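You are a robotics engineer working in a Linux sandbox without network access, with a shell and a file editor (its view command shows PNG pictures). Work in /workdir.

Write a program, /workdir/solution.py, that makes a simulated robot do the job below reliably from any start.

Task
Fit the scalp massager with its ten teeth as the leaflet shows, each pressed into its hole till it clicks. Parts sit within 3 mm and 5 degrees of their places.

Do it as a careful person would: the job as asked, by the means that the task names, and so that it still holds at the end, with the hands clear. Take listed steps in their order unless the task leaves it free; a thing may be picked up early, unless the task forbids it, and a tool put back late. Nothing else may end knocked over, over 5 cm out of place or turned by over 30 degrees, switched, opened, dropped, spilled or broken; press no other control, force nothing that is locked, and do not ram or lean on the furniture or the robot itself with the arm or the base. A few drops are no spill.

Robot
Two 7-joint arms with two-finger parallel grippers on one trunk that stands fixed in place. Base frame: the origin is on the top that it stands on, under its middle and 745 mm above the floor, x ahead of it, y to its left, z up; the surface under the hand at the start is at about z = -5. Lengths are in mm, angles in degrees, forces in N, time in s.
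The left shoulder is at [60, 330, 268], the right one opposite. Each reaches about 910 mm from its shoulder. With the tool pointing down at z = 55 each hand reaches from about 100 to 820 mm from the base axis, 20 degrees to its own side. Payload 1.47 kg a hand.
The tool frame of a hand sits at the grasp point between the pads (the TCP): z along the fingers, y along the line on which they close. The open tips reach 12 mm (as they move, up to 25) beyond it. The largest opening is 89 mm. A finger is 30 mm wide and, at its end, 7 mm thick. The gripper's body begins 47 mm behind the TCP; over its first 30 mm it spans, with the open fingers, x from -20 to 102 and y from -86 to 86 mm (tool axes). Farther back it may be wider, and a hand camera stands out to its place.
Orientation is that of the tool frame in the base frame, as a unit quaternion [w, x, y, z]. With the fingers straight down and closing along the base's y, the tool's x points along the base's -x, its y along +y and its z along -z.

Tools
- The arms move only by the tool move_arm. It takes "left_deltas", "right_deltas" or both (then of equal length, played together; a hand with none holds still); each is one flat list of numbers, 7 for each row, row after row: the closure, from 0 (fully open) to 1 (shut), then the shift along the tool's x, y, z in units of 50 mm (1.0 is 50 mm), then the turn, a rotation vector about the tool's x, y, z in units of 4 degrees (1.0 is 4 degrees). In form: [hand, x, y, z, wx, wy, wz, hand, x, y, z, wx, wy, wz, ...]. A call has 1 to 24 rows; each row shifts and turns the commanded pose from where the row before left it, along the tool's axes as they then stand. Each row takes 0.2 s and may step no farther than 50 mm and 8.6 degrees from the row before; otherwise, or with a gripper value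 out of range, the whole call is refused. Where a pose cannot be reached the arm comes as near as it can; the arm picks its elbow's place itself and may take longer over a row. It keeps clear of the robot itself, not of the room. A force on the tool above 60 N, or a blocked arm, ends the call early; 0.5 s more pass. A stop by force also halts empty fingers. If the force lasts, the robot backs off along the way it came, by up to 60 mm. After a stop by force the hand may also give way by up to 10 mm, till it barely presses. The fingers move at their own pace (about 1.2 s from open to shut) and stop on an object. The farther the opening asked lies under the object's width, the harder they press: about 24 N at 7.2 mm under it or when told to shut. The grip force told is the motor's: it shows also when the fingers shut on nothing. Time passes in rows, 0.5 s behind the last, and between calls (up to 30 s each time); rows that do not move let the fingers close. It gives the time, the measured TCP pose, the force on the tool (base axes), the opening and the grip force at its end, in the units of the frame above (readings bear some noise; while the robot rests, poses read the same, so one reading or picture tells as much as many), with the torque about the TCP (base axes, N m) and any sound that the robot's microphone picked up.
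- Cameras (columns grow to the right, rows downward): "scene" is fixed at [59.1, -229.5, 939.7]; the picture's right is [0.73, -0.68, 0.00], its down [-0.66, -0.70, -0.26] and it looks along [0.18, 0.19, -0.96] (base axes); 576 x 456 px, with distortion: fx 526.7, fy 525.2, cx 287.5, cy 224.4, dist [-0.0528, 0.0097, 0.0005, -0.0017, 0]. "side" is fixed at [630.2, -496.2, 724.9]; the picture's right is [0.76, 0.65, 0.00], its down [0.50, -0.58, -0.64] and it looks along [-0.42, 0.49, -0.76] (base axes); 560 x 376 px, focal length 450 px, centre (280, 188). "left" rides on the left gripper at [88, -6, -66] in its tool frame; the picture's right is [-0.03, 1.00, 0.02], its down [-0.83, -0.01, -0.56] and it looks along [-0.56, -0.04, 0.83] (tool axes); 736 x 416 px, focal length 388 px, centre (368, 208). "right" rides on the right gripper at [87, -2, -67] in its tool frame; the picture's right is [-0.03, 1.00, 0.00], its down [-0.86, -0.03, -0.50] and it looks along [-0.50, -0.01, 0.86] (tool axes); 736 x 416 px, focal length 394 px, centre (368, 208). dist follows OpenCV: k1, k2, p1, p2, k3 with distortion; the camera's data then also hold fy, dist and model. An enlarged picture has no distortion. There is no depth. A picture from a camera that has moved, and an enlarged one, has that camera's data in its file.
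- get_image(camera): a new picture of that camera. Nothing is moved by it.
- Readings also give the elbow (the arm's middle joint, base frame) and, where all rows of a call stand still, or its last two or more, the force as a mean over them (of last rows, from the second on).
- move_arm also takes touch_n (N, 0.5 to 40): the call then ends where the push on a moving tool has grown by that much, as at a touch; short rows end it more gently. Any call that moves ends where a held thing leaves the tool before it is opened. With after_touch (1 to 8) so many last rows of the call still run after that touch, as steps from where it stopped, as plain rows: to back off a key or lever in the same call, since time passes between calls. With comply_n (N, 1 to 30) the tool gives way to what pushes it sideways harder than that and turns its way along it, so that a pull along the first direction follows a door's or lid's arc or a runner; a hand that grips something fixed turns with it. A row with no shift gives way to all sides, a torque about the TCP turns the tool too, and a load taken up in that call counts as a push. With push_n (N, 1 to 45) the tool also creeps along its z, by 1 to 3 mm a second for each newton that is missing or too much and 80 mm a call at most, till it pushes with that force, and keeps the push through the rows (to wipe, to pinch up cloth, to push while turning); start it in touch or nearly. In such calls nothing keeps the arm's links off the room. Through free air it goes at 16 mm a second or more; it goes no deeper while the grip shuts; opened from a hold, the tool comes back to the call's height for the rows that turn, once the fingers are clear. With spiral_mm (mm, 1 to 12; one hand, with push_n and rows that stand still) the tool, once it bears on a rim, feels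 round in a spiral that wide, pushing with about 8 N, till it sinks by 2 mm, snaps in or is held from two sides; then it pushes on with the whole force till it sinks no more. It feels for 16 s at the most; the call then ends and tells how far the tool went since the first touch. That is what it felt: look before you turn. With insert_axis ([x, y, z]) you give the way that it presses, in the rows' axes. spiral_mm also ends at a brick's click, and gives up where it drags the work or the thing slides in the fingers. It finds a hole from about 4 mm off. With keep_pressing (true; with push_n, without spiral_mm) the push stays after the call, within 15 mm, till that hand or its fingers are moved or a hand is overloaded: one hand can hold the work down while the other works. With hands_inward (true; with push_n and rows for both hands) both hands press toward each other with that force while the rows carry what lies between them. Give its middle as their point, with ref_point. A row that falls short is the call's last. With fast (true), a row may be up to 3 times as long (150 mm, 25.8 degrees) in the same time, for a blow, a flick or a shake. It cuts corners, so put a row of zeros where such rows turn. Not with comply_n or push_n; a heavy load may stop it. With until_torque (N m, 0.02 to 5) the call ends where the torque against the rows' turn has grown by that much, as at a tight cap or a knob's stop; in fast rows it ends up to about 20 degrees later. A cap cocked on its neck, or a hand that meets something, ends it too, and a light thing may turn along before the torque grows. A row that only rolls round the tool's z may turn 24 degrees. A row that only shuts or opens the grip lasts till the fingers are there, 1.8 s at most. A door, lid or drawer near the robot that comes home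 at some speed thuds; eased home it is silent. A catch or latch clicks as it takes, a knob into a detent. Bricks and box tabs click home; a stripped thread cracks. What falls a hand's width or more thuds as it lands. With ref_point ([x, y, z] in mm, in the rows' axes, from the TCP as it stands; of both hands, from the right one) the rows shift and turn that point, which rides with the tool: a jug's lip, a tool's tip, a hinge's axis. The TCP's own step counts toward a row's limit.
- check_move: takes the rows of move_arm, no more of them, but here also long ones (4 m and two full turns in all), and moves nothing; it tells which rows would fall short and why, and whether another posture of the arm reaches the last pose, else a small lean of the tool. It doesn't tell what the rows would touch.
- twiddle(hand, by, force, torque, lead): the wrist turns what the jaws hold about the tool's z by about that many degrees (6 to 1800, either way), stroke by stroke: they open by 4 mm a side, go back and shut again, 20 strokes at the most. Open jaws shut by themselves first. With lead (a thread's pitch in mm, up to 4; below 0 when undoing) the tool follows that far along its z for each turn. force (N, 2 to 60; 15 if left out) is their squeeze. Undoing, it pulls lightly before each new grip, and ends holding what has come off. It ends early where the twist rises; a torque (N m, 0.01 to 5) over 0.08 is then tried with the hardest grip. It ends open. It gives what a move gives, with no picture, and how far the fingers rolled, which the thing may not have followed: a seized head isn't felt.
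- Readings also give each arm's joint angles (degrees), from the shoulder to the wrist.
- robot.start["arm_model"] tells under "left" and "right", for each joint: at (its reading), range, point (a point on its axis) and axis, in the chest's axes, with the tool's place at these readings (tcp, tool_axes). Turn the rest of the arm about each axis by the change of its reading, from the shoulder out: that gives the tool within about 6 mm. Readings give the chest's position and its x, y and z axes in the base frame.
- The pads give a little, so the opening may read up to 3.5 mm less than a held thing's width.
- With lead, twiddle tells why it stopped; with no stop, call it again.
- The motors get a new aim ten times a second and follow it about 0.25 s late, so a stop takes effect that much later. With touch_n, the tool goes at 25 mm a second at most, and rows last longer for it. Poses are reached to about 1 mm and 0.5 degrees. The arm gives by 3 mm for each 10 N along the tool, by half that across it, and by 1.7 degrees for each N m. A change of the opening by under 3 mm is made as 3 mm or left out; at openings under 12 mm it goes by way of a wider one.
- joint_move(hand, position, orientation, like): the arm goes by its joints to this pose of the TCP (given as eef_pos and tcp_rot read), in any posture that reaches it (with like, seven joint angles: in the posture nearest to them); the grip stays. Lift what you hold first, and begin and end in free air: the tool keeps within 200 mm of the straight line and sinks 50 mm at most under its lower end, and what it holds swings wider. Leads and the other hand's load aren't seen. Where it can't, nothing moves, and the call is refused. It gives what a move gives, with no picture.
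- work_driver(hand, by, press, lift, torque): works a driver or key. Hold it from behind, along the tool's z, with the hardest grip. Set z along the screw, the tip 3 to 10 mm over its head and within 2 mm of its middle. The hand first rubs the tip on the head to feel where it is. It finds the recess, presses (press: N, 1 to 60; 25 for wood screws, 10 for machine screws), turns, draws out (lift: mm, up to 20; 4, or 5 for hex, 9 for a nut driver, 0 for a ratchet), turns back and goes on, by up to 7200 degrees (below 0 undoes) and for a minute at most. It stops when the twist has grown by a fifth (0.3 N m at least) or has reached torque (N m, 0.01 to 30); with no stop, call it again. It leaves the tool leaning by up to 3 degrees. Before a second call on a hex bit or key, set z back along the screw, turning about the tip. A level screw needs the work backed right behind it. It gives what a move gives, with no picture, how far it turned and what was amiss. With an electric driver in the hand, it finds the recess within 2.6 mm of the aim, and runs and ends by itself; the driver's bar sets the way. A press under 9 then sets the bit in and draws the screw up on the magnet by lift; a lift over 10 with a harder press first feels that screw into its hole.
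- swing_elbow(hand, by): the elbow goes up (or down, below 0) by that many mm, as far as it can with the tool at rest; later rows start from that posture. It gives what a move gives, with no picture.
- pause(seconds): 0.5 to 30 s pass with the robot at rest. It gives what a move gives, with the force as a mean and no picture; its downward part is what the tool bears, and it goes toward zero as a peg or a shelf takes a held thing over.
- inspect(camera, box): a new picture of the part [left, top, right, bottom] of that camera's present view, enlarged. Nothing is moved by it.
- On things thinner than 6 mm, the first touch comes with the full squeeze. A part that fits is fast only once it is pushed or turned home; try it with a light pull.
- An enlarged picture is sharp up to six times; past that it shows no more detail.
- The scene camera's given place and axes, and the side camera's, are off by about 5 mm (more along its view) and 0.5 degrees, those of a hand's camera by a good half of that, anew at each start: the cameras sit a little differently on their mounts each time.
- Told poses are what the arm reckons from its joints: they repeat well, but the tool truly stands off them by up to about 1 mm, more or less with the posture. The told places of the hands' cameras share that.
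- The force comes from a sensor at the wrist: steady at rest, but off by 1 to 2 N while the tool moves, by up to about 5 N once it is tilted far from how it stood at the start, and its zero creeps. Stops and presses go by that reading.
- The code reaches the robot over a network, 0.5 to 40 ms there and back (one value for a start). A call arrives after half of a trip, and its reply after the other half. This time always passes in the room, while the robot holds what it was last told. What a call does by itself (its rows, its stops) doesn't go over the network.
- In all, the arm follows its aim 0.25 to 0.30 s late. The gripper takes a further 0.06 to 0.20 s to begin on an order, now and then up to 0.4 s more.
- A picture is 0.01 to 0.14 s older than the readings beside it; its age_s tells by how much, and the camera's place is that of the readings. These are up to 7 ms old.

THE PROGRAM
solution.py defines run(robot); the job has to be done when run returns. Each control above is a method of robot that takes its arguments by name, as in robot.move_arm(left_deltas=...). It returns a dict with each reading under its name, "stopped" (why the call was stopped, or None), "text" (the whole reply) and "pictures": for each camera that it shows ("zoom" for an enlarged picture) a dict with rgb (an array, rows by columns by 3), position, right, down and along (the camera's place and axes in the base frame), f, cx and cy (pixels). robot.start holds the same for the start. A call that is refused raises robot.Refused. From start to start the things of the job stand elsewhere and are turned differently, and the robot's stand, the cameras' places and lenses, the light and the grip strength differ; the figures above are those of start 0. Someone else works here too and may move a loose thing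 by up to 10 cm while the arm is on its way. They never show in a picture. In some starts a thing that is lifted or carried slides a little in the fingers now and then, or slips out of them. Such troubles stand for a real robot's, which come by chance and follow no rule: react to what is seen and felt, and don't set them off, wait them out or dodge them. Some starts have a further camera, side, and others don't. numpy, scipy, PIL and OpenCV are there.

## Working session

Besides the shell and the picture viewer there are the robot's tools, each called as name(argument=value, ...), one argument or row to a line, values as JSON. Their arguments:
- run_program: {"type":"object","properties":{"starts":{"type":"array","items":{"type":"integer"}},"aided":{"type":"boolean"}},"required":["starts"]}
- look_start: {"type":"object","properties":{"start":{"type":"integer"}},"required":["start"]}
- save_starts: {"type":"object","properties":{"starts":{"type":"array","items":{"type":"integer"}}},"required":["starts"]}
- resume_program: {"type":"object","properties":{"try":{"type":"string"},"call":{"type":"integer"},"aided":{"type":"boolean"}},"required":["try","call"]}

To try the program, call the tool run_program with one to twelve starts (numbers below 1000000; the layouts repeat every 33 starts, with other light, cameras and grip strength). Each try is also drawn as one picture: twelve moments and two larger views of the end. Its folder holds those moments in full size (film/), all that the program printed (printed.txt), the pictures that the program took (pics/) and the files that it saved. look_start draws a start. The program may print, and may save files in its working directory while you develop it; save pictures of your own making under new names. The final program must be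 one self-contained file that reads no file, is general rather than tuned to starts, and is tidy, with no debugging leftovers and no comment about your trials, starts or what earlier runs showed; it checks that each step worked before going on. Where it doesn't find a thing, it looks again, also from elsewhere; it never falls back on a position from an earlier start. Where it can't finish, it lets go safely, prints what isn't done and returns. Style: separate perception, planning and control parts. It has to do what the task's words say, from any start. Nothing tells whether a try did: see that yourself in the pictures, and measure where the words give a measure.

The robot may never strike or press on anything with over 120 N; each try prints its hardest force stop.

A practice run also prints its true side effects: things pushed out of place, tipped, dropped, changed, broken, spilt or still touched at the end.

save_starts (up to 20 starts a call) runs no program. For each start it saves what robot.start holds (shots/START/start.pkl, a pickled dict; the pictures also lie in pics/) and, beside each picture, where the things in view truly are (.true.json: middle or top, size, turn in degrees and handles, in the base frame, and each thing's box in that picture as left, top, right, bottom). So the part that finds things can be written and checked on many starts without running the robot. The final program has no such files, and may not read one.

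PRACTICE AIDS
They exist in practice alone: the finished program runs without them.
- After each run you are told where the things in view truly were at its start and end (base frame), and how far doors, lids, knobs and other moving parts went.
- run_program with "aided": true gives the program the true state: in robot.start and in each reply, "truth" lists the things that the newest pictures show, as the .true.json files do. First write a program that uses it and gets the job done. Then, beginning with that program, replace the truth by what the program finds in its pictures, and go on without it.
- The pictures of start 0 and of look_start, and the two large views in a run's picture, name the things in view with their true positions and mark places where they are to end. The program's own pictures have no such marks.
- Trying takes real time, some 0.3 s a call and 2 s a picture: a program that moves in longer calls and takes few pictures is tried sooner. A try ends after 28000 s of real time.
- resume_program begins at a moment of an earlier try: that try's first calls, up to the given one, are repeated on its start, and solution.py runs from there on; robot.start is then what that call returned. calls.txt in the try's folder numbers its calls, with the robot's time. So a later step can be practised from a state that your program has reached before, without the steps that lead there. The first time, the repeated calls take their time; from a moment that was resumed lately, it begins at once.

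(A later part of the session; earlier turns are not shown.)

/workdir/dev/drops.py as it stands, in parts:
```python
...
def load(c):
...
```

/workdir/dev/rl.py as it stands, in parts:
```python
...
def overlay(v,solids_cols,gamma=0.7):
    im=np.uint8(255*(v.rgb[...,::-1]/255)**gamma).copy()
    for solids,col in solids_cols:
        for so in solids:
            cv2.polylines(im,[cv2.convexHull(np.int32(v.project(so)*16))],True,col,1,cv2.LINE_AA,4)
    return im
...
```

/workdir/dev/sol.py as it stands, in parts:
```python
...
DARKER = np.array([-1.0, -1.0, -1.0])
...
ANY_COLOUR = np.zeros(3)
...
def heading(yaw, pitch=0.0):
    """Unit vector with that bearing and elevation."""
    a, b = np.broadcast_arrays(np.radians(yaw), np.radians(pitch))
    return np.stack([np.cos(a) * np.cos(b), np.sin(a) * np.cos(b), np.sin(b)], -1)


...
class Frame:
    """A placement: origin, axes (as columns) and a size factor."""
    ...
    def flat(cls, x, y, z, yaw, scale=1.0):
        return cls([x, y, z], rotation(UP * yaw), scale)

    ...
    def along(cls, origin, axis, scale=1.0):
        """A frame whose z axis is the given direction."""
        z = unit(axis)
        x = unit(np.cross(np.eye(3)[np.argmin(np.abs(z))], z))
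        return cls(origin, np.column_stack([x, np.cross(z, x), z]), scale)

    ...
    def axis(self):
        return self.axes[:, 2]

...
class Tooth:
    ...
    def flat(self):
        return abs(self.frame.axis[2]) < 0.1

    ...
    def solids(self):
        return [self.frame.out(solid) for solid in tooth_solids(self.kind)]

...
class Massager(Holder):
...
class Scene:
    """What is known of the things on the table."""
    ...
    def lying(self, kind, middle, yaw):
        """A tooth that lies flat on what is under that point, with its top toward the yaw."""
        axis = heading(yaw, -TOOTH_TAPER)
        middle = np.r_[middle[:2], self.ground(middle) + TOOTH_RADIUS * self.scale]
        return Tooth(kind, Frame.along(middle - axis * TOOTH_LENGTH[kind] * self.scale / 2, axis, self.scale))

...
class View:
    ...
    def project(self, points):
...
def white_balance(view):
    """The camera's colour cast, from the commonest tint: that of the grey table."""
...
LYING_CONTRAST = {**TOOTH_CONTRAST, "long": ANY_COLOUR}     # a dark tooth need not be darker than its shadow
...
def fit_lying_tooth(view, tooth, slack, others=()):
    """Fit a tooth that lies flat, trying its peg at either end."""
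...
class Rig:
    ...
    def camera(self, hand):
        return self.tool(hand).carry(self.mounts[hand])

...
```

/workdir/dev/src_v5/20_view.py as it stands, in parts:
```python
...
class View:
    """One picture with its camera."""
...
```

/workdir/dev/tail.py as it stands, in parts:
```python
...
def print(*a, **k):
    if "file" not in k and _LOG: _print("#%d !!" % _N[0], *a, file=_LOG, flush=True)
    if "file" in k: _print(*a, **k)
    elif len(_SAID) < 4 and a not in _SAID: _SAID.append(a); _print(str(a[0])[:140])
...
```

View /workdir/dev/m429b.png

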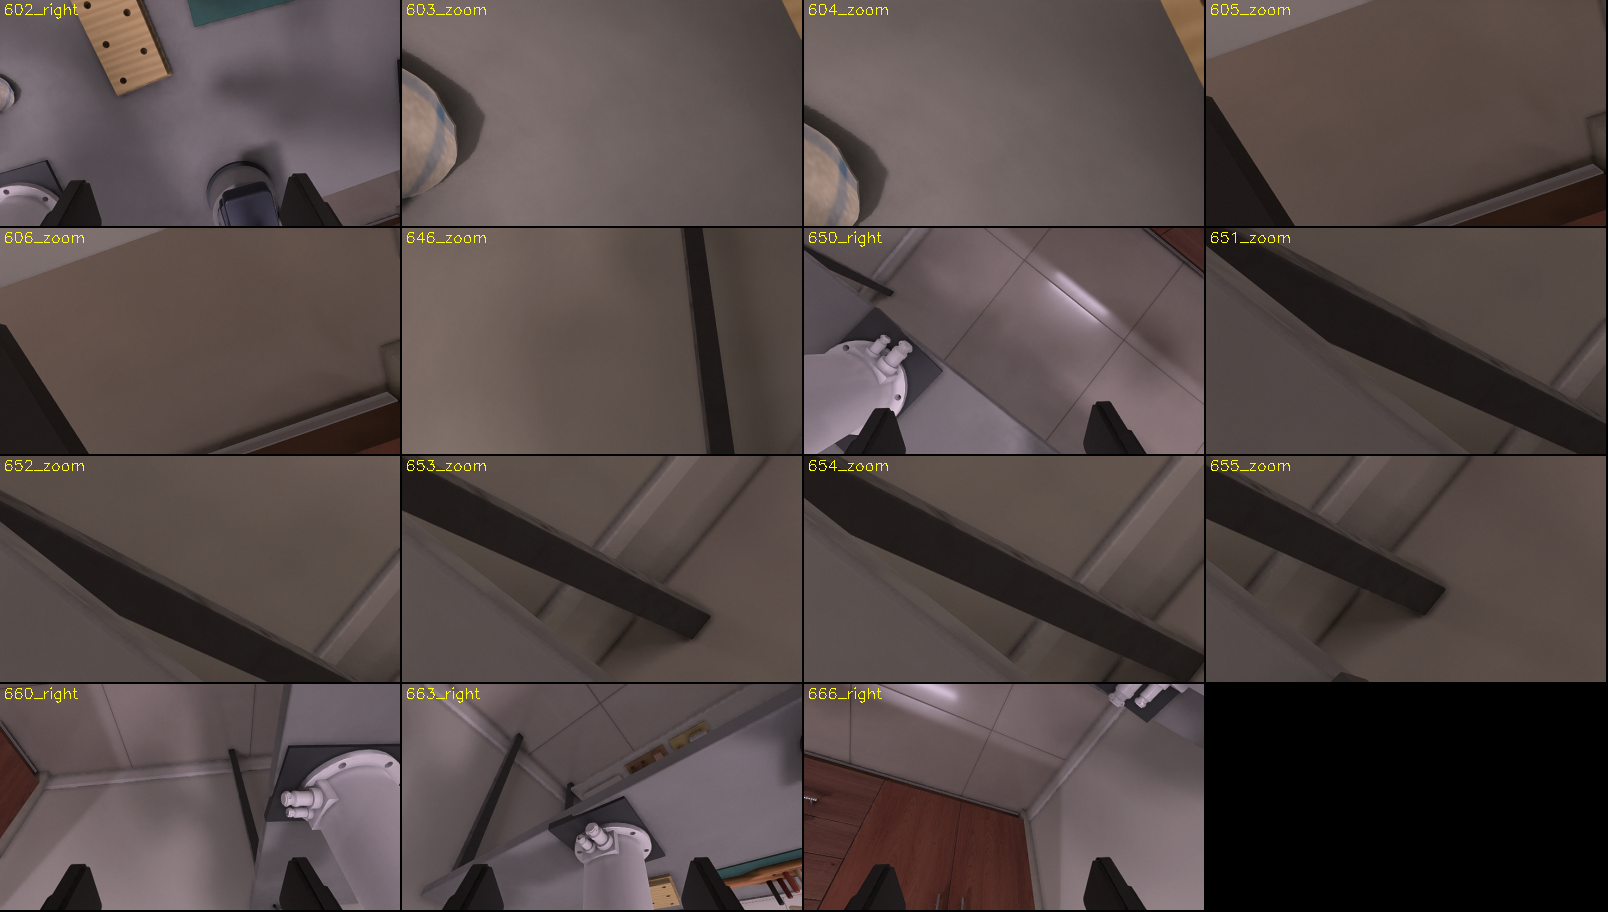

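```bash
cd /workdir/dev; sh build.sh; cat rl.py | head -60; grep -n "class View" -A60 ../src/20_view.py | head -110; grep -n "def view" -A32 ../src/60_rig.py; cat build.sh; ls *.py | tr '\n' ' '; python final.py >/dev/null
```

```text
from off import *
class Run:
    def __init__(s,name):
        r,st=name.split('_'); s.d='/workdir/runs/%03d_start%s'%(int(r),st)
        s.calls,s.views=pickle.load(open(s.d+'/calls.pkl','rb'))
    def view(s,n,cam=None):
        (n,cam),=[k for k in s.views if k[0]==n and cam in (None,k[1])]
        m=pickle.loads(s.views[n,cam]); pic=dict(m['pic'],rgb=cv2.imread('%s/v%03d_%s.png'%(s.d,n,cam))[...,::-1].copy())
        v=View(pic); v.camera=Frame(m['origin'],v.camera.axes); v.white=m['white']; v.name=cam
        if m['tool']:
            v.tool=Frame(*m['tool']); v.opening=m['opening']
            v.blocked=v.cover([v.tool.out(corners(b)) for b in hand_boxes(m['opening'])[:4]],2)
        return v
    def tool(s,n,hand):
        while hand+'_eef_pos' not in s.calls[n][2]: n-=1
        r=s.calls[n][2]; w,x,y,z=r[hand+'_tcp_rot']
        return Frame(r[hand+'_eef_pos'],Rotation.from_quat([x,y,z,w]).as_matrix())
    def scene(s,n):
        d=pickle.load(open(s.d+'/scene%d.pkl'%n,'rb')); F=lambda f:f and Frame(*f); H=d['holders']
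        sc=Scene(d['table'],d['scale'],F(d['work']),Massager(F(H[0][0]),H[0][1]),d['mat'] and (F(d['mat'][0]),d['mat'][1]),F(d['leaflet']),[Rack(F(f),x) for f,x in H[1:]],[Tooth(k,F(f)) for k,f in d['loose']])
        st=s.calls[0][2]; sc.plates=[Frame(np.array([60.,y,0])) for y in (330,-330)]
        return sc,Planner({h:Arm(h,st['arm_model'][h],np.array(st['chest position'])) for h in HANDS},sc)
    def truth(s,n,name='tooth'):
        return [t for t in s.calls[n][2].get('truth') or [] if name in t['name'] and 'rack' not in t['name'].replace(name,'',name!='tooth')]
def overlay(v,solids_cols,gamma=0.7):
    im=np.uint8(255*(v.rgb[...,::-1]/255)**gamma).copy()
    for solids,col in solids_cols:
        for so in solids:
            cv2.polylines(im,[cv2.convexHull(np.int32(v.project(so)*16))],True,col,1,cv2.LINE_AA,4)
    return im
from mont import mont
5:class View:
6-    """One picture with its camera."""
7-
8-    def __init__(self, picture):
9-        self.rgb = np.asarray(picture["rgb"], np.float32)
10-        self.size = np.array(self.rgb.shape[1::-1])
11-        self.camera = Frame(picture["position"], np.column_stack(
12-            [picture["right"], picture["down"], picture["along"]]))
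13-        self.focal = np.array([picture["f"], picture.get("fy") or picture["f"]], float)
14-        self.centre = np.array([picture["cx"], picture["cy"]], float) - 0.5
15-        self.distortion = picture.get("dist")
16-        self.blocked = np.zeros(self.rgb.shape[:2], np.uint8)
17-        self.white = np.ones(3)
18-        self.tool = None
19-
20-    def project(self, points):
21-        p = self.camera.into(points)
22-        depth = np.maximum(p[..., 2], 1.0)
23-        x, y = p[..., 0] / depth, p[..., 1] / depth
24-        if self.distortion is not None:
25-            k1, k2, p1, p2, k3 = self.distortion
26-            r = np.minimum(x * x + y * y, 2.0)
27-            g = 1 + r * (k1 + r * (k2 + r * k3))
28-            x, y = (x * g + 2 * p1 * x * y + p2 * (r + 2 * x * x),
29-                    y * g + p1 * (r + 2 * y * y) + 2 * p2 * x * y)
30-        return np.clip(np.stack([x, y], -1) * self.focal + self.centre, -2e4, 2e4)
31-
32-    def pixels_per_mm(self, point):
33-        return self.focal[0] / max(self.camera.into(point)[2], 1.0)
34-
35-    def cover(self, solids, margin=0):
36-        """Mask of the pixels that convex solids (point sets) take up."""
37-        mask = np.zeros_like(self.blocked)
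38-        for solid in solids:
39-            if self.camera.into(solid)[:, 2].max() > 20:
40-                hull = cv2.convexHull(np.round(self.project(solid)).astype(np.int32))
41-                cv2.fillConvexPoly(mask, hull, 1)
42-                if margin:
43-                    cv2.polylines(mask, [hull], True, 1, 2 * int(math.ceil(margin)))
44-        return mask
45-
46-    def sees(self, pixels, mask=None):
47-        """Which pixel positions lie in the picture and are not masked."""
48-        mask = self.blocked if mask is None else mask
49-        index = np.round(pixels).astype(int)
50-        inside = np.all((index >= 2) & (index < self.size - 2), -1)
51-        index = np.clip(index, 0, self.size - 1)
52-        return inside & (mask[index[..., 1], index[..., 0]] == 0)
53-
54-    def sample(self, pixels, blur=0.0):
55-        """White-balanced colours at a two-dimensional array of pixel positions."""
56-        rgb = cv2.GaussianBlur(self.rgb, (0, 0), blur) if blur > 0.3 else self.rgb
57-        colours = cv2.remap(rgb, pixels.astype(np.float32), None, cv2.INTER_LINEAR,
58-                            borderMode=cv2.BORDER_REPLICATE)
59-        return colours / self.white.astype(np.float32)
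60-
61-
62-@dataclass
63-class Contour:
64-    """Points of a model's outline in one view, in the model's own frame.
65-
59:    def view(self, camera, picture, whole):
60-        """A picture as a view: colour cast and mounting error removed, fingers masked."""
61-        view = View(picture)
62-        if camera in HANDS:
63-            view.tool = view.camera.carry(self.mounts[camera].relative(Frame(np.zeros(3))))
64-            errors = self.mount_errors[camera]
65-            if whole and self.opening(camera) > FULL_OPENING - 0.5:
66-                fit = fit_fingers(view)
67-                errors.append((fit.support, view.tool.into(fit.frame.origin)))
68-                note("fingers", camera, *errors[-1])
69-            if errors:
70-                best = max(support for support, _ in errors)
71-                error = np.median([e for support, e in errors if support > best - 0.1], 0)
72-                view.camera = Frame(view.camera.origin - view.tool.axes @ error, view.camera.axes)
73-            fingers = [view.tool.out(corners(box)) for box in hand_boxes(self.opening(camera))[:4]]
74-            view.blocked = view.cover(fingers, 2)
75-        if whole:
76-            self.whites.setdefault(camera, []).append(white_balance(view))
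77-        view.white = np.median(self.whites[camera][-3:], 0)
78-        return view
79-
80-    def picture(self, camera):
81-        reply = self.call("get_image", camera=camera)
82-        return self.view(camera, reply["pictures"][camera], True)
83-
84-    def close_up(self, camera, points, margin):
85-        """An enlarged picture of the points with a margin (mm); None if out of sight."""
86-        lens = self.lenses[camera]
87-        if camera in HANDS:
88-            lens.camera = self.camera(camera)
89-        pixels = lens.project(points)
90-        border = margin * lens.pixels_per_mm(np.mean(points, 0))
91-        low = np.clip(pixels.min(0) - border, 0, lens.size)
cd /workdir; cat src/[0-9]*.py dev/tail.py | sed "s/DROPS_HERE/${1:-0}/" > dev/sol.py; cp dev/sol.py solution.py
base.py dropgt.py drops.py e1.py ed.py endcheck.py final.py final_v1.py fing.py heldcases.py j.py lf.py mkprobe.py mont.py off.py p1.py p2.py probe.py probe2.py probe3.py rackcases.py rl.py show.py shp.py sim.py sm.py sol.py t1.py t10.py t11.py t12.py t13.py t14.py t15.py t16.py t17.py t18.py t19.py t2.py t20.py t21.py t22.py t23.py t24.py t25.py t26.py t27.py t28.py t29.py t3.py t30.py t31.py t32.py t33.py t34.py t35.py t36.py t37.py t38.py t39.py t4.py t40.py t5.py t6.py t60.py t61.py t62.py t63.py t64.py t65.py t66.py t67.py t68.py t69.py t7.py t8.py t9.py t_coarse.py tail.py truth.py 
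```

```bash
cd /workdir/dev; cat > t70.py <<'E'
from rl import *
import json
def V(n,cam='zoom',d='../runs/045_start429/pics/'):
    j=json.load(open(d+'%d_%s.json'%(n,cam))); j['rgb']=cv2.imread(d+'%d_%s.png'%(n,cam))[...,::-1].copy(); return View(j)
if __name__=='__main__':
  ims=[]
  for n in (596,597,598,599,603,604,605,606,651,652,653,654,655):
    try: v=V(n)
    except Exception: continue
    c=v.camera.origin-v.camera.axis*v.camera.origin[2]/v.camera.axis[2]
    o=[]
    for con in (DARKER,ANY_COLOUR):
        LYING_CONTRAST['long']=con
        fits=[fit_lying_tooth(v,Tooth('long',Frame.along(c-heading(y)*27.5,heading(y),1.0)),2.5) for y in range(0,180,15)]
        f=max(fits,key=lambda f:f.support); o+=[round(f.support,2),f.count]
    print(n,c.round(),o); ims.append(overlay(v,[(Tooth('long',f.frame).solids(),(0,255,0))]))
  t=[cv2.resize(i,(400,226)) for i in ims]
  while len(t)%4:t.append(t[0]*0)
  cv2.imwrite('m70.png',np.vstack([np.hstack(t[i:i+4]) for i in range(0,len(t),4)]))
E
python t70.py; cat tail.py; sed -n 62,150p ../src/20_view.py
```

```text
596 [ 404. -520.    0.] [0.0, 0, 0.0, 0]
597 [ 404. -520.    0.] [0.0, 0, 0.0, 0]
598 [ 404. -520.    0.] [0.0, 0, 0.0, 0]
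599 [ 404. -520.    0.] [0.0, 0, 0.0, 0]
603 [146.  27.   0.] [0.0, 0, 0.0, 0]
604 [146.  27.   0.] [0.0, 0, 0.0, 0]
605 [146.  27.   0.] [0.0, 0, 0.0, 0]
606 [146.  27.   0.] [0.0, 0, 0.0, 0]
651 [-120. -231.    0.] [0.0, 0, 0.0, 0]
652 [-120. -231.    0.] [0.0, 0, 0.0, 0]
653 [-120. -231.    0.] [0.0, 0, 0.0, 0]
654 [-120. -231.    0.] [0.0, 0, 0.0, 0]
655 [-120. -231.    0.] [0.0, 0, 0.0, 0]


# DEV
import time as _time, pickle as _pickle, traceback as _tb
_LOG = open("log.txt", "w") if __name__ != "sol" else None
_N = [0]
def _fmt(v):
    if isinstance(v, np.ndarray) and v.ndim == 0: v = float(v)
    if isinstance(v, (np.ndarray, list, tuple)): return "[" + " ".join(_fmt(x) for x in v) + "]"
    if isinstance(v, (float, np.floating)): return "%.1f" % v if abs(v) > 1.2 else "%.3g" % round(v, 3)
    return str(v)
def note(*a):
    print("#%d" % _N[0], *[_fmt(x) for x in a], file=_LOG, flush=True)
_print = print
def print(*a, **k):
    if "file" not in k and _LOG: _print("#%d !!" % _N[0], *a, file=_LOG, flush=True)
    if "file" in k: _print(*a, **k)
    elif len(_SAID) < 4 and a not in _SAID: _SAID.append(a); _print(str(a[0])[:140])
_SAID = []
class _Spy:
    def __init__(s, r): s._r = r; s.start = r.start; s.Refused = r.Refused; s.calls = [("start", {}, {k: v for k, v in r.start.items() if k != "pictures"})]
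    def __getattr__(s, n):
        def f(**k):
            if _N[0] > 2200 or _time.time() - _T0 > 3000: raise SystemExit("DEV limit")
            r = getattr(s._r, n)(**k); _N[0] += 1
            s.calls.append((n, k, {a: b for a, b in r.items() if a != "pictures"}))
            if n == "check_move" and "short" in r["text"]: note("  check", r["text"][:150])
            if r.get("heard"): note("  heard", r["heard"])
            if r.get("stopped") and "as much as was asked" not in r["stopped"]: note("  stopped", r["stopped"])
            return r
        return f
_view = Rig.view
_VIEWS = {}
def _spyview(self, camera, picture, whole):
    v = _view(self, camera, picture, whole)
    if _LOG:
        _VIEWS[_N[0], camera] = _pickle.dumps(dict(pic={k: x for k, x in picture.items() if k != "rgb"}, origin=v.camera.origin, white=v.white, tool=v.tool and (v.tool.origin, v.tool.axes), opening=camera in HANDS and self.opening(camera)))
        cv2.imwrite("v%03d_%s.png" % (_N[0], camera), picture["rgb"][..., ::-1])
    return v
Rig.view = _spyview
_T0 = _time.time()
def dump(scene):
    F = lambda f: f and (f.origin, f.axes, f.scale)
    _pickle.dump(dict(table=scene.table, scale=scene.scale, work=F(scene.work), leaflet=F(scene.leaflet), mat=scene.mat and (F(scene.mat[0]), scene.mat[1]), holders=[(F(h.frame), h.filled) for h in scene.holders()], loose=[(t.kind, F(t.frame)) for t in scene.loose]), open("scene%d.pkl" % _N[0], "wb"))
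    return ""
_DROPS = DROPS_HERE
if _DROPS == -2:
    _rng = np.random.default_rng(int(_time.time() * 1000) % 2**31); _did = set()
    def _move(thing, key, p):
        if key in _did: return
        _did.add(key)
        if _rng.random() > p: return
        d = _rng.choice([8, 20, 40, 70, 100]) * heading(_rng.uniform(0, 360)); o = thing.frame.origin
        thing.frame = Frame(o + d, rotation(_rng.normal(0, 8) * UP)).carry(Frame(-o)).carry(thing.frame); note("MOVE", type(thing).__name__, d)
    _take, _stand, _press = Job.take, Job.stand_in, Job.press
    def _take2(self, kind, hole):
        for i, t in enumerate(self.scene.loose): _move(t, ("l", i, hole), 0.5)
        for i, t in enumerate(self.scene.racks): _move(t, ("r", i, hole), 0.3 * (kind != "short"))
        return _take(self, kind, hole)
    def _stand2(self, holder, hole): _move(holder, ("s", hole), 0.3); return _stand(self, holder, hole)
    def _press2(self, hole): _move(self.scene.massager, ("p", hole), 0.2); return _press(self, hole)
    Job.take, Job.stand_in, Job.press = _take2, _stand2, _press2
if _DROPS == -1:
    def _work(self):
        self.survey(); rng = np.random.default_rng(int(_time.time() * 1000) % 2**31); sc, rig = self.scene, self.rig
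        todo = [(k, h) for k, hs in LEAFLET_STEPS for h in hs]; n = int(rng.integers(2, 6))
        for k, h in todo[:n]: self.fit(k, h)
        for k, h in todo[n:]:
            try:
                self.take(k, h); hand = self.load.pick.hand; here = self.carried()[0].middle
                u = rng.choice([0, 1, 1, rng.random()]); p = here * (1 - u) + sc.massager.mouth(h) * u + rng.normal(0, 9, 3)
                p[2] = sc.table + (rng.uniform(78, 100) if u else rng.uniform(26, 70))
                yaws = self.planner.YAWS
                if not self.reach(self.planner.options(hand, rig.joints(hand), upright_poses(self.load.held, p, yaws), 0 * yaws)): note("no way")
                p = self.carried()[0].middle; rig.set_opening(hand, 16); self.load = None; note("DROP", k, p); self.rise(hand, 30)
                self.overview(p); views = []
                for _ in range(3):
                    hand = self.aim(np.r_[p[:2], sc.table + 25], 230, 28, unlike=views); rig.set_opening(hand, 89); views.append(rig.picture(hand))
                note("stray", k, p, dump(sc))
            except Setback as e: note("skip", e); self.load = None
    Job.work = _work
if _DROPS > 0:
    _init, _play, _J, _left = Job.__init__, Rig.play, [], [_DROPS]
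    def _init2(self, robot): _init(self, robot); _J.append(self); _J.append(np.random.default_rng(int(_time.time() * 1000) % 2**31))
    def _play2(self, hand, rows, **o):
        job, rng = _J
        if job.held(hand) and _left[0] and self.closure[hand] > 0.99 and self.opening(hand) > 5 and len(job.clicked) >= (_DROPS - _left[0]) * 10 / _DROPS and rng.random() < (0.45 if len(rows) > 8 and not o else 0.2):
            k = int(rng.integers(0, len(rows))); _left[0] -= 1
            stop = _play(self, hand, rows[:k + 1], **o)
            note("DROP", job.carried()[0].kind, job.carried()[0].middle)
            self.set_opening(hand, self.opening(hand) + 5); self.set_opening(hand, 0)
            return "the held thing left the tool"
        return _play(self, hand, rows, **o)
    Job.__init__, Rig.play = _init2, _play2
_run = run
def run(robot):
    spy = _Spy(robot); t = _time.time()
    try: _run(spy)
    except (Exception, SystemExit) as e: note(_tb.format_exc()); _print('CRASH', repr(e)[:200])
    finally:
        note("real", _time.time() - t, "cpu", _time.process_time())
        _pickle.dump((spy.calls, _VIEWS), open("calls.pkl", "wb"))
@dataclass
class Contour:
    """Points of a model's outline in one view, in the model's own frame.

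    The tangents run clockwise in the picture; contrast is the colour direction
    in which the inside differs from the outside, or zero if that is unknown.
    """
    view: View
    points: np.ndarray
    tangents: np.ndarray
    contrast: np.ndarray
    mask: np.ndarray

    def part(self, chosen):
        return replace(self, points=self.points[chosen], tangents=self.tangents[chosen])


def silhouette(view, frame, solids, spacing, contrast, mask):
    """The outline of a union of convex solids, sampled every spacing mm."""
    hulls = []
    for solid in solids:
        pixels = view.project(frame.out(solid)).astype(np.float32)
        order = cv2.convexHull(pixels, returnPoints=False).ravel()
        order = np.append(order, order[0])
        hulls.append((solid[order], pixels[order]))
    step = max(spacing * view.pixels_per_mm(frame.origin), 2.0)
    points, tangents = [], []
    for solid, pixels in hulls:
        length = np.append(0, np.cumsum(np.linalg.norm(np.diff(pixels, axis=0), axis=1)))
        at = np.arange(step / 2, length[-1], max(step, length[-1] / 400))
        side = np.searchsorted(length, at) - 1
        share = (at - length[side]) / (length[side + 1] - length[side])
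        tangent = solid[side + 1] - solid[side]
        point = solid[side] + share[:, None] * tangent
        seen = view.project(frame.out(point))
        keep = view.sees(seen, mask)
        for _, other in hulls:
            if other is not pixels:
                keep &= np.array([cv2.pointPolygonTest(other, tuple(p), True) < -1.5
                                  for p in seen], bool)
        points.append(point[keep])
        tangents.append(unit(tangent[keep]))
    return Contour(view, np.vstack(points), np.vstack(tangents), contrast, mask)


def edges_across(contour, pixels, normals, reach):
    """Offsets (px) and strengths (0 to 1) of the clearest edges on each normal."""
    offsets = np.arange(-reach, reach + 1.0)
    line = pixels[:, None] + offsets[None, :, None] * normals[:, None]
    beside = normals[:, None, ::-1] * [1, -1]
    strips = np.array([contour.view.sample(line + k * beside) for k in (-2, -1, 0, 1, 2)])
    colour = ndimage.gaussian_filter1d(strips.mean(0), 1.1, axis=1)
    slope = np.gradient(colour, axis=1)
    slant = ndimage.gaussian_filter1d(strips[3:].mean(0) - strips[:2].mean(0), 1.1, axis=1) / 3
    steep = np.linalg.norm(slope @ EDGE_COLOURS, axis=-1)
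    clear = (steep - 0.7 * np.linalg.norm(slant @ EDGE_COLOURS, axis=-1)) / (colour.mean(-1) + 25)
    clear = np.maximum(clear, 0) ** 2
    strength = clear / (clear + FAINT_EDGE ** 2)
    strength *= np.where(slope @ contour.contrast > 0, 0.25, 1.0)
    strength *= contour.view.sees(line, contour.mask)
    before, here, after = steep[:, :-2], steep[:, 1:-1], steep[:, 2:]
    strength = strength[:, 1:-1] * ((here > before) & (here >= after))
    where = offsets[1:-1] + np.clip(
        0.5 * (after - before) / np.maximum(2 * here - before - after, 1e-6), -1, 1)
    best = np.argsort(-strength, axis=1)[:, :6]
    return np.take_along_axis(where, best, 1), np.take_along_axis(strength, best, 1)


@dataclass
class Fit:
    frame: Frame
    support: float      # share of the visible outline that lies on a clear edge
    parts: list         # the same for each contour
    count: int          # number of outline points in sight


def fit_outline(outline, guess, free, starts=150):
    """Move a model within its freedoms until its outline lies on picture edges.

    outline(frame) gives the model's contours. The first round tries many
    starting points on a linearised model; the later ones polish the best.
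    """
    state = np.zeros(len(free))
    fit = Fit(guess, 0.0, [], 0)
    for spread, tries in ((1.0, starts), (0.2, starts // 5 + 1), (0.0, 1)):
        frame = guess.moved(state @ free)
        nudged = [guess.moved((state + 0.01 * e) @ free) for e in np.eye(len(free))]
        slopes, places, strengths, widths, owner = [], [], [], [], []
        contours = outline(frame)
```

View /workdir/dev/m70.png

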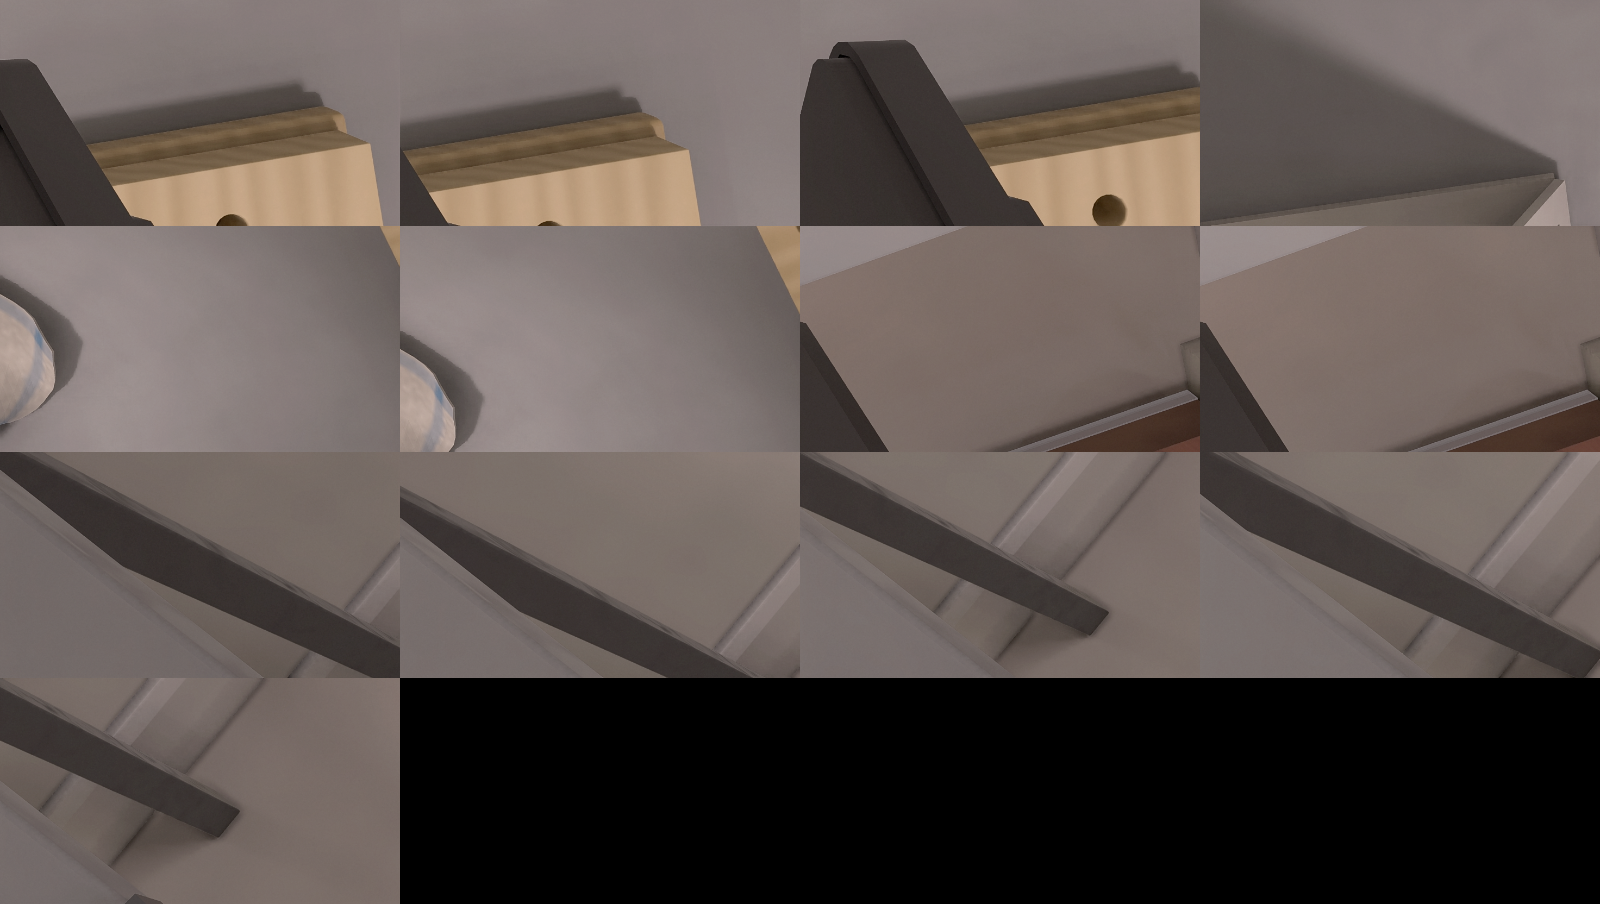

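```bash
cd /workdir/dev; sed -i 's|c=v.camera.origin-v.camera.axis\*v.camera.origin\[2\]/v.camera.axis\[2\]|ray=v.camera.axes@np.r_[(v.size/2-v.centre)/v.focal,1]; c=v.camera.origin-ray*v.camera.origin[2]/ray[2]|' t70.py; python t70.py; sed -n 721,900p ../src/70_job.py
```

```text
596 [ 244. -369.    0.] [0.39, 209, 0.48, 208]
597 [ 223. -365.    0.] [0.33, 208, 0.36, 209]
598 [ 265. -370.    0.] [0.3, 208, 0.39, 210]
599 [ 456. -401.    0.] [0.15, 208, 0.16, 208]
603 [235. 209.   0.] [0.01, 206, 0.01, 210]
604 [252. 202.   0.] [0.01, 230, 0.01, 223]
605 [ -82. -188.    0.] [0.01, 218, 0.02, 188]
606 [ -83. -188.    0.] [0.01, 217, 0.01, 222]
651 [ -38. -460.    0.] [0.4, 213, 0.41, 213]
652 [ -50. -467.    0.] [0.11, 213, 0.4, 214]
653 [ -52. -420.    0.] [0.49, 210, 0.5, 210]
654 [ -45. -440.    0.] [0.4, 212, 0.4, 213]
655 [ -61. -399.    0.] [0.38, 209, 0.38, 209]
        self.rise(self.load.pick.hand, 24, 6)
        self.check_load()

    def load_lost(self):
        return self.load is not None and self.rig.opening(self.load.pick.hand) < 0.6 * self.load.width

    def check_load(self):
        """Make sure that the tooth is still between the fingers."""
        if self.load_lost():
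            self.last_seen, self.load = self.carried()[0].middle, None
            raise Setback("the tooth slipped out of the fingers")

    def measure_load(self):
        """See how the tooth sits in the fingers now."""
        self.check_load()
        load, hand = self.load, self.load.pick.hand
        view = self.rig.close_up(hand, self.carried()[0].balls()[:, :3], 11)
        fit = fit_held_tooth(view, load.held, load.pick.pinch)
        frame = view.tool.relative(fit.frame)
        note("held", frame.origin, frame.origin - load.held.frame.origin, turn_between(load.held.frame.axis, frame.axis), fit.support, fit.count)
        load.unseen += 1
        if fit.support > 0.62:
            swing = np.linalg.norm(turn_between(load.held.frame.axis, frame.axis))
            load.held, load.unseen = Tooth(load.held.kind, frame), 0
            if swing > 6:
                raise Setback("the tooth has swung in the fingers")
        elif load.unseen > 3:
            load.pick.upright = False
            raise Setback("the tooth does not show clearly in the fingers")

    # ---- putting it down

    def stand_in(self, holder, hole):
        """Stand the held tooth in a hole and let go; False if no pose allows it."""
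        rig, hand = self.rig, self.load.pick.hand
        tallest = max([0] + [TOOTH_LENGTH[kind] - PEG_LENGTH for kind in holder.filled.values()])
        option = self.reach(self.planner.options(
            hand, rig.joints(hand), *self.planner.insertions(self.load.held, holder, hole)),
            (tallest + FREE_DEPTH) * self.scene.scale + 22)
        if option is None:
            return False

        def above(height):
            return upright_poses(self.load.held, holder.mouth(hole) + height * UP, option.pose[3])[0]

        clicks, peg = rig.clicks, PEG_LENGTH * self.scene.scale
        rims = []       # how deep the peg seemed to be when it met the rim
        self.measure_load()
        self.expect_holder(hand, holder, hole)
        for aside, direction in HOLE_SEARCH:
            self.edge_to(hand, above(13))
            self.measure_load()
            self.expect_holder(hand, holder, hole)
            if rims and rims[0] < 0.4:      # a hole that is higher than it seemed is also nearer
                direction += 180
            mouth = above(0) + np.r_[aside * heading(option.pose[3] + direction), 0, 0, 0]
            self.edge_to(hand, raised(mouth, 3))
            rig.feel_down(hand, raised(mouth, -peg - 4), mouth[2] - 5.5, TOUCH_FORCE + 1)
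            depth = mouth[2] - rig.pose(hand)[2]
            note("depth", depth, (rig.pose(hand) - mouth)[:2])
            if self.load_lost():
                rig.shift(hand, 40 * UP)
            self.check_load()
            if max([2.0] + rims) + 2.5 < depth < peg + 2.5:
                rig.set_opening(hand, RELEASE_OPENING)
                holder.filled[hole], self.load = self.load.held.kind, None
                if holder is self.scene.massager and rig.clicks > clicks:
                    self.clicked.add(hole)
                rig.shift(hand, 40 * UP)
                return True
            rims.append(min(depth, 4.0))
            rig.shift(hand, (depth + 4) * UP)
        self.load.pick.upright = False
        raise Setback("the peg did not find its hole")

    def put_aside(self, hole):
        """Stand the held tooth in a rack, away from loose teeth, or else lay it on the table."""
        slots = [(rack, slot) for rack in self.scene.racks for slot in rack.holes if slot not in rack.filled
                 and all(np.linalg.norm(tooth.middle - rack.mouth(slot)) > ELBOW_ROOM
                         for tooth in self.scene.loose)]
        if not (self.load.pick.upright and any(self.stand_in(*slot) for slot in slots)):
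            self.lay_down(hole)

    def lay_down(self, hole):
        """Lay the held tooth on the table, where it can be taken at a slant."""
        rig, load, hand = self.rig, self.load, self.load.pick.hand
        lean = rotation(-load.pick.pose[3] * UP) @ np.r_[load.pick.pose[4:], 0]
        axis = rotation(lean) @ FINGERS_DOWN @ load.held.frame.axis
        opening = load.width + 12
        for share in (1.0, 0.8, 0.6, 0.3, 0.0):
            levelled = lean + share * turn_between(axis, heading(bearing(axis + [0.3, 0, 0] * axis[2:])))
            option = self.reach(self.planner.resting_places(
                hand, rig.joints(hand), load.held, levelled, opening, self.scene.massager, hole), 25)
            if option:
                break
        else:
            option = self.reach([Option(0, hand, load.pick.pose)], 25)      # back where it came from
        if option is None:
            raise Setback("there is no place to lay the tooth down")
        self.check_load()
        self.shunned.append(option)     # if the tooth has to be laid down again, then elsewhere
        rig.lower(hand, raised(option.pose, 8), TOUCH_FORCE + 1, 3)
        rig.feel_down(hand, raised(option.pose, -4), option.pose[2] + 2, TOUCH_FORCE, 0.7)
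        rig.shift(hand, 0.6 * UP)
        tooth = self.carried()[0]
        rig.set_opening(hand, opening)
        self.load = None
        self.rise(hand, 40)
        self.confirm_loose_tooth(hand, self.scene.lying(tooth.kind, tooth.middle, bearing(tooth.frame.axis)))
        self.last_seen = tooth.middle

    # ---- pressing it home

    def press(self, hole):
        """Press on a standing tooth with the shut finger tips until it clicks."""
        rig, massager = self.rig, self.scene.massager
        tooth = massager.seated(hole)
        option = self.reach([option for hand in HANDS
                             for option in self.planner.presses(hand, rig.joints(hand), tooth)], 28)
        if option is None:
            if hole in self.clicked:
                return
            self.refind(massager)
            raise Setback("the tooth's top is out of reach")
        hand = option.hand
        self.expect_holder(hand, massager, hole)
        top = option.pose + np.r_[massager.seated(hole).middle - tooth.middle, 0, 0, 0]
        self.edge_to(hand, raised(top, 12))
        rest, clicks = rig.force(hand), rig.clicks
        touched = rig.feel_down(hand, raised(top, -4), top[2] + 5, TOUCH_FORCE)
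        note("top", touched, (rig.pose(hand) - top)[:3])
        found = touched and rig.pose(hand)[2] - top[2] < 6
        if found:
            self.push(hand, top, rest, clicks, CHECK_FORCE if hole in self.clicked else PRESS_FORCE)
            self.pressed.append(hole)
        rig.shift(hand, 28 * UP)
        if not found:
            del massager.filled[hole]
            self.refind(massager)
            raise Setback("the tooth does not stand in its hole")
        if rig.clicks > clicks:
            self.clicked.add(hole)
        elif hole not in self.clicked and self.pressed.count(hole) < 3:
            raise Setback("the tooth did not click")

    def push(self, hand, top, rest, clicks, full):
        """Push down in steps, against the arm's sideways give, until a click or the full force."""
        rig, pushed = self.rig, np.zeros(3)
        for _ in range(24):
            force = rig.force(hand) - rest
            note("  F", force, rig.pose(hand)[:3] - top[:3], rig.clicks - clicks)
            if rig.clicks > clicks or force[2] > full - 3 or rig.pose(hand)[2] < top[2] - 6:
                break
            depth = min(2.5, 0.3 * (full - force[2]))
            drift = rig.pose(hand)[:2] - top[:2] - 0.15 * force[:2]
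            step = np.r_[pushed[:2] * depth / (4 - pushed[2]) - 0.6 * drift, -depth]
            rig.shift(hand, step)
            pushed += step
        rig.shift(hand, -pushed, 4)


def run(robot):
    job = Job(robot)
    try:
        job.work()
    except Setback as setback:
        print(f"Giving up: {setback}.")
    finally:
        job.finish()
```

View /workdir/dev/m70.png

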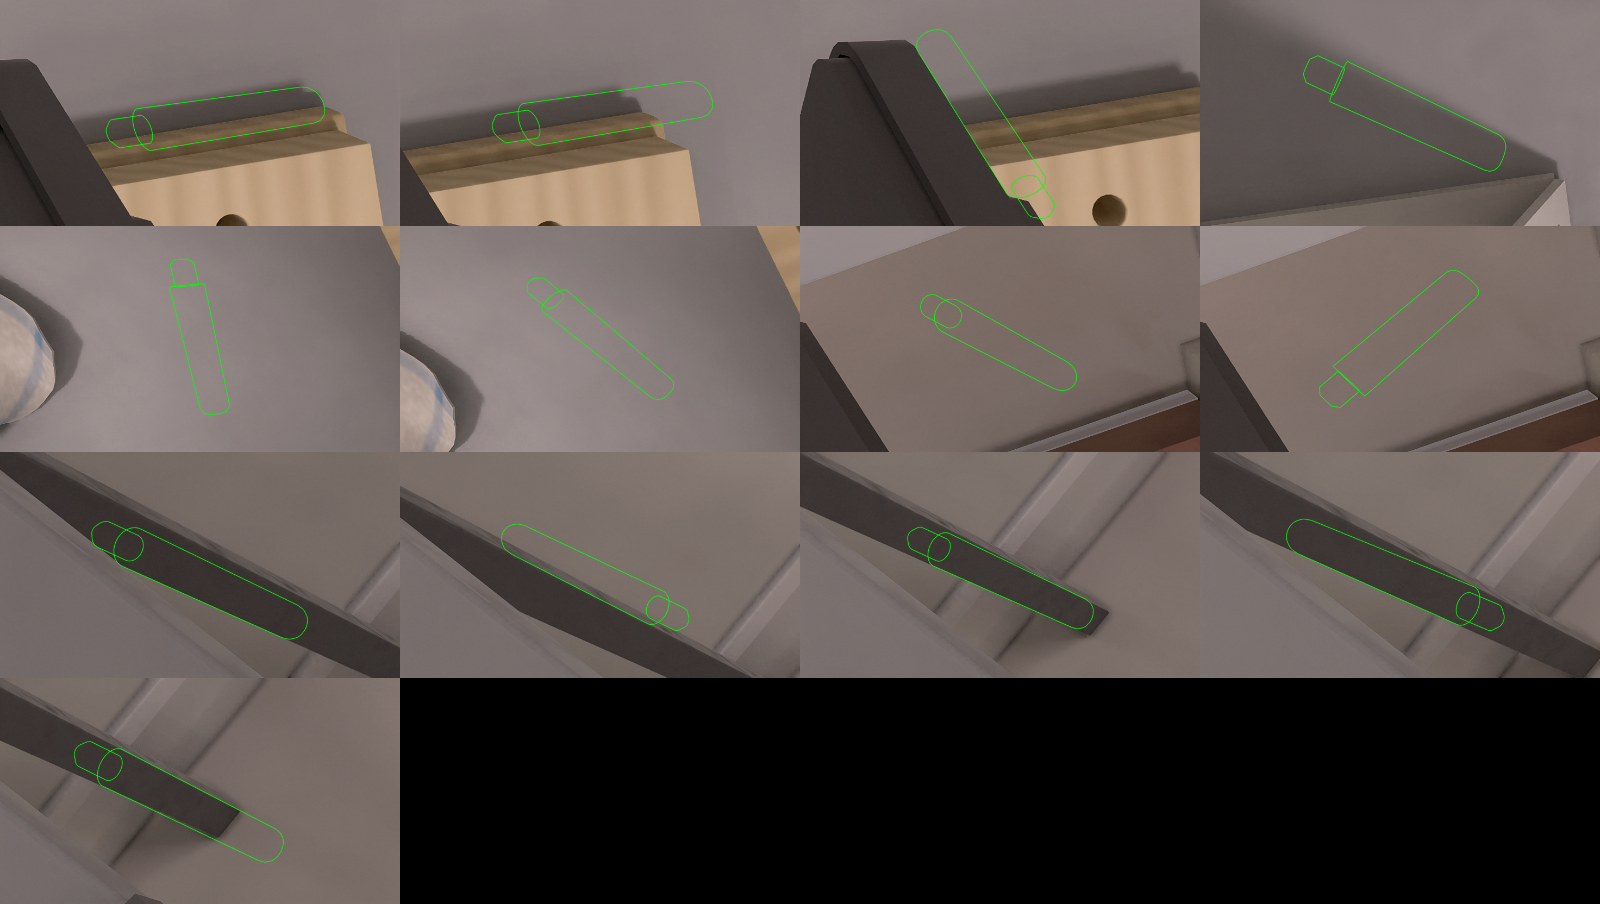

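```bash
cd /workdir/dev; cat > t71.py <<'E'
from t70 import *
ns=sorted(int(f.split('/')[-1].split('_')[0]) for f in glob.glob('../runs/045_start429/pics/*_zoom.png'))
print([n for n in ns if 590<n<660], ns[-1])
for n in ns:
    if n<440: continue
    v=V(n); ray=v.camera.axes@np.r_[(v.size/2-v.centre)/v.focal,1]; c=v.camera.origin-ray*v.camera.origin[2]/ray[2]
    if c[0]>0 and c[1]>-650: continue
    o=[]
    for con in (DARKER,ANY_COLOUR):
        LYING_CONTRAST['long']=con
        f=max([fit_lying_tooth(v,Tooth('long',Frame.along(c-heading(y)*27.5,heading(y),1.0)),2.5) for y in range(0,180,15)],key=lambda f:f.support); o+=[round(f.support,2)]
    if max(o)>0.4: print(n,c.round(),o)
E
timeout 570 python t71.py; sed -n 560,625p ../runs/045_start429/calls.txt | awk '{printf "%s:%s:%s  ",$1,$2,substr($4,1,5)}'; grep -n "class TopView" -A48 ../src/*.py | cut -d- -f3-
```

```text
[592, 596, 597, 598, 599, 603, 604, 605, 606, 646, 651, 652, 653, 654, 655] 1818
651 [ -38. -460.    0.] [0.4, 0.41]
653 [ -52. -420.    0.] [0.49, 0.5]
863 [ -52. -419.    0.] [0.48, 0.49]
1069 [ -38. -460.    0.] [0.41, 0.41]
1072 [ -52. -420.    0.] [0.54, 0.49]
1178 [-130.   64.    0.] [0.38, 0.5]
1266 [ -37. -458.    0.] [0.4, 0.41]
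1268 [ -51. -418.    0.] [0.5, 0.5]
1269 [ -43. -438.    0.] [0.41, 0.4]
1370 [-112. -539.    0.] [0.44, 0.51]
1371 [-126. -392.    0.] [0.43, 0.53]
1372 [-114. -488.    0.] [0.44, 0.51]
1373 [-125. -354.    0.] [0.46, 0.54]
1723 [-86.  13.   0.] [0.39, 0.41]
1818 [  77. -760.    0.] [0.47, 0.68]
560:753.5:joint  561:754.8:move_  562:755.9:move_  563:756.8:swing  564:757.9:move_  565:758.8:swing  566:759.8:move_  567:760.9:swing  568:761.9:move_  569:762.9:swing  570:764.0:move_  571:765.9:joint  572:768.7:move_  573:768.7:check  574:768.9:check  575:769.0:check  576:769.9:check  577:771.7:check  578:773.5:check  579:773.6:check  580:773.8:check  581:774.7:check  582:777.2:check  583:777.3:check  584:777.4:check  585:778.5:check  586:783.9:move_  587:786.2:move_  588:790.2:move_  589:790.3:inspe  590:790.7:check  591:796.0:move_  592:797.8:move_  593:797.8:get_i  594:799.4:inspe  595:799.5:inspe  596:799.6:inspe  597:799.8:inspe  598:800.0:inspe  599:800.4:check  600:804.9:move_  601:806.2:joint  602:808.2:move_  603:808.2:get_i  604:808.7:check  605:811.7:move_  606:811.7:get_i  607:812.2:check  608:817.3:move_  609:817.3:get_i  610:822.3:check  611:822.7:check  612:826.2:check  613:827.4:move_  614:833.4:check  615:838.7:move_  616:840.2:joint  617:843.4:move_  618:844.9:joint  619:846.3:move_  620:846.3:get_i  621:847.8:inspe  622:848.0:inspe  623:848.1:inspe  624:848.3:inspe  625:848.4:inspe  ../src/30_find.py:36:class TopView:
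    """A picture redrawn on a level plane; rows run along y and columns along x."""

    def __init__(self, view, centre, half, step):
        span = np.arange(-half, half + step / 2, step)
        self.step = step
        self.points = np.stack([*np.meshgrid(span, span), np.zeros((len(span),) * 2)], -1) + centre
        self.pixels = view.project(self.points)
        self.seen = view.sees(self.pixels)
        self.colours = view.sample(self.pixels, min(0.4 * step * view.pixels_per_mm(centre), 3))

    def stencil(self, yaw, box, inner=None):
        """Averaging kernel for a rectangle turned by yaw, less any inner ones."""
        low, high = np.array(box)[:, :2]
        radius = int(np.hypot(*np.maximum(-low, high)) / self.step) + 1
        span = np.arange(-radius, radius + 1) * self.step
        local = np.stack(np.meshgrid(span, span), -1) @ rotation(UP * yaw)[:2, :2]
        kernel = np.all((local >= low) & (local <= high), -1)
        for low, high in inner or ():
            kernel &= ~np.all((local >= low[:2]) & (local <= high[:2]), -1)
        return (kernel / max(kernel.sum(), 1)).astype(np.float32)

    def mean(self, values, yaw, box, inner=None):
        return cv2.filter2D(values.astype(np.float32), -1, self.stencil(yaw, box, inner),
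                            borderType=cv2.BORDER_CONSTANT)

    def peaks(self, score_at, yaws, count, apart):
        """The best (score, point, yaw) of a score map that depends on the yaw."""
        scores = np.array([score_at(yaw) for yaw in yaws])
        best, found = scores.max(0), []
        for _ in range(count):
            row, column = np.unravel_index(best.argmax(), best.shape)
            point = self.points[row, column]
            found.append((float(best[row, column]), point, yaws[scores[:, row, column].argmax()]))
            best[np.linalg.norm(self.points - point, axis=-1) < apart] = -9
        return found


def leaflet_solids(scene):
    return [scene.leaflet.out(corners(LEAFLET_BOX))] if scene.leaflet else []


def spot_massager(view, scene, centre, half, step):
    """Score and rough frame of the best paddle of wood, on green if possible."""
    height = scene.table + (MASSAGER_HEIGHT + MAT_HEIGHT) * scene.scale
    top = TopView(view, [centre[0], centre[1], height - 7], half, step)
    wood, green = woodiness(top.colours) * top.seen, greenness(top.colours) * top.seen
    head, handle, around, *clear = scene.scale * np.array([
        ((-100, -22), (12, 22)), ((20, -11), (100, 11)), ((-120, -44), (120, 44)),
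```

```bash
cd /workdir/dev; cat > t72.py <<'E'
from t70 import *
import sol; sol.note=lambda *a:None
sc=Scene(table=-5.0,scale=1.0,massager=Massager(Frame.flat(311,-116,15,-91)),plates=[Frame(np.array([60.,y,0])) for y in (330,-330)])
v=V(602,'right'); v.white=white_balance(v); z=V(606); z.white=v.white
ims=[]
for x in np.arange(-130,-60,6):
  for y in np.arange(-260,-170,8):
    for yaw in range(0,180,15):
        g=sc.lying('long',np.array([x,y,0.]),yaw); p=z.project(g.middle)
        if not (0.5*z.size[0]<p[0]<z.size[0]*1.05 and 0.75*z.size[1]<p[1]<z.size[1]*1.05): continue
        d=z.project(g.frame.origin)-p
        if abs(np.degrees(np.arctan(d[1]/d[0]))+17)>14: continue
        o=[]
        for con in (DARKER,ANY_COLOUR):
            LYING_CONTRAST['long']=con; f=fit_lying_tooth(z,g,2.5); o+=[round(f.support,2),f.count]
        if max(o[0],o[2])>0.55 and o[3]>80: print(x,y,yaw,o)
E
timeout 500 python t72.py; cat ../runs/0[34]*/log.txt | grep " confirm \[\[" | awk '{gsub(/\]/,""); if ($(NF-1)>0.62 && $NF>80) print int($NF/20)*20}' | sort -n | uniq -c; sed -n 84,102p ../src/60_rig.py
```

```text
-130 -252 90 [0.52, 77, 0.66, 82]
-130 -252 105 [0.52, 77, 0.65, 82]
-130 -244 90 [0.65, 81, 0.66, 85]
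-130 -244 105 [0.65, 82, 0.65, 86]
-130 -236 90 [0.76, 88, 0.76, 88]
-130 -236 105 [0.75, 90, 0.75, 90]
-130 -228 90 [0.81, 95, 0.81, 95]
-130 -228 105 [0.82, 94, 0.78, 97]
-130 -220 90 [0.76, 100, 0.84, 104]
-130 -220 105 [0.77, 100, 0.84, 106]
-130 -212 90 [0.67, 99, 0.59, 133]
-130 -212 105 [0.68, 94, 0.73, 113]
-130 -204 90 [0.54, 95, 0.64, 115]
-130 -204 105 [0.7, 72, 0.64, 110]
-130 -196 90 [0.55, 72, 0.66, 90]
-130 -196 105 [0.56, 68, 0.68, 85]
-124 -244 105 [0.62, 81, 0.42, 118]
-124 -228 90 [0.58, 115, 0.59, 126]
-124 -228 105 [0.57, 115, 0.61, 125]
-124 -220 90 [0.58, 123, 0.62, 133]
-124 -220 105 [0.59, 122, 0.46, 150]
-124 -212 90 [0.4, 156, 0.58, 136]
-124 -212 105 [0.4, 154, 0.56, 139]
-124 -204 90 [0.44, 131, 0.64, 115]
-124 -204 105 [0.43, 132, 0.63, 117]
     24 80
     25 100
     70 120
    194 140
     51 160
      5 180
     27 200
    def close_up(self, camera, points, margin):
        """An enlarged picture of the points with a margin (mm); None if out of sight."""
        lens = self.lenses[camera]
        if camera in HANDS:
            lens.camera = self.camera(camera)
        pixels = lens.project(points)
        border = margin * lens.pixels_per_mm(np.mean(points, 0))
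        low = np.clip(pixels.min(0) - border, 0, lens.size)
        high = np.clip(pixels.max(0) + border, 0, lens.size)
        if np.any(high - low < 4):
            return None
        size = lens.size * np.clip(np.max((high - low) / lens.size), 1 / 5.5, 1)
        low = np.clip((low + high - size) / 2, 0, lens.size - size)
        reply = self.call("inspect", camera=camera, box=[int(v) for v in (*low, *low + size)])
        return self.view(camera, reply["pictures"]["zoom"], False)

    # ---- moves

    def rows(self, hand, path):
```

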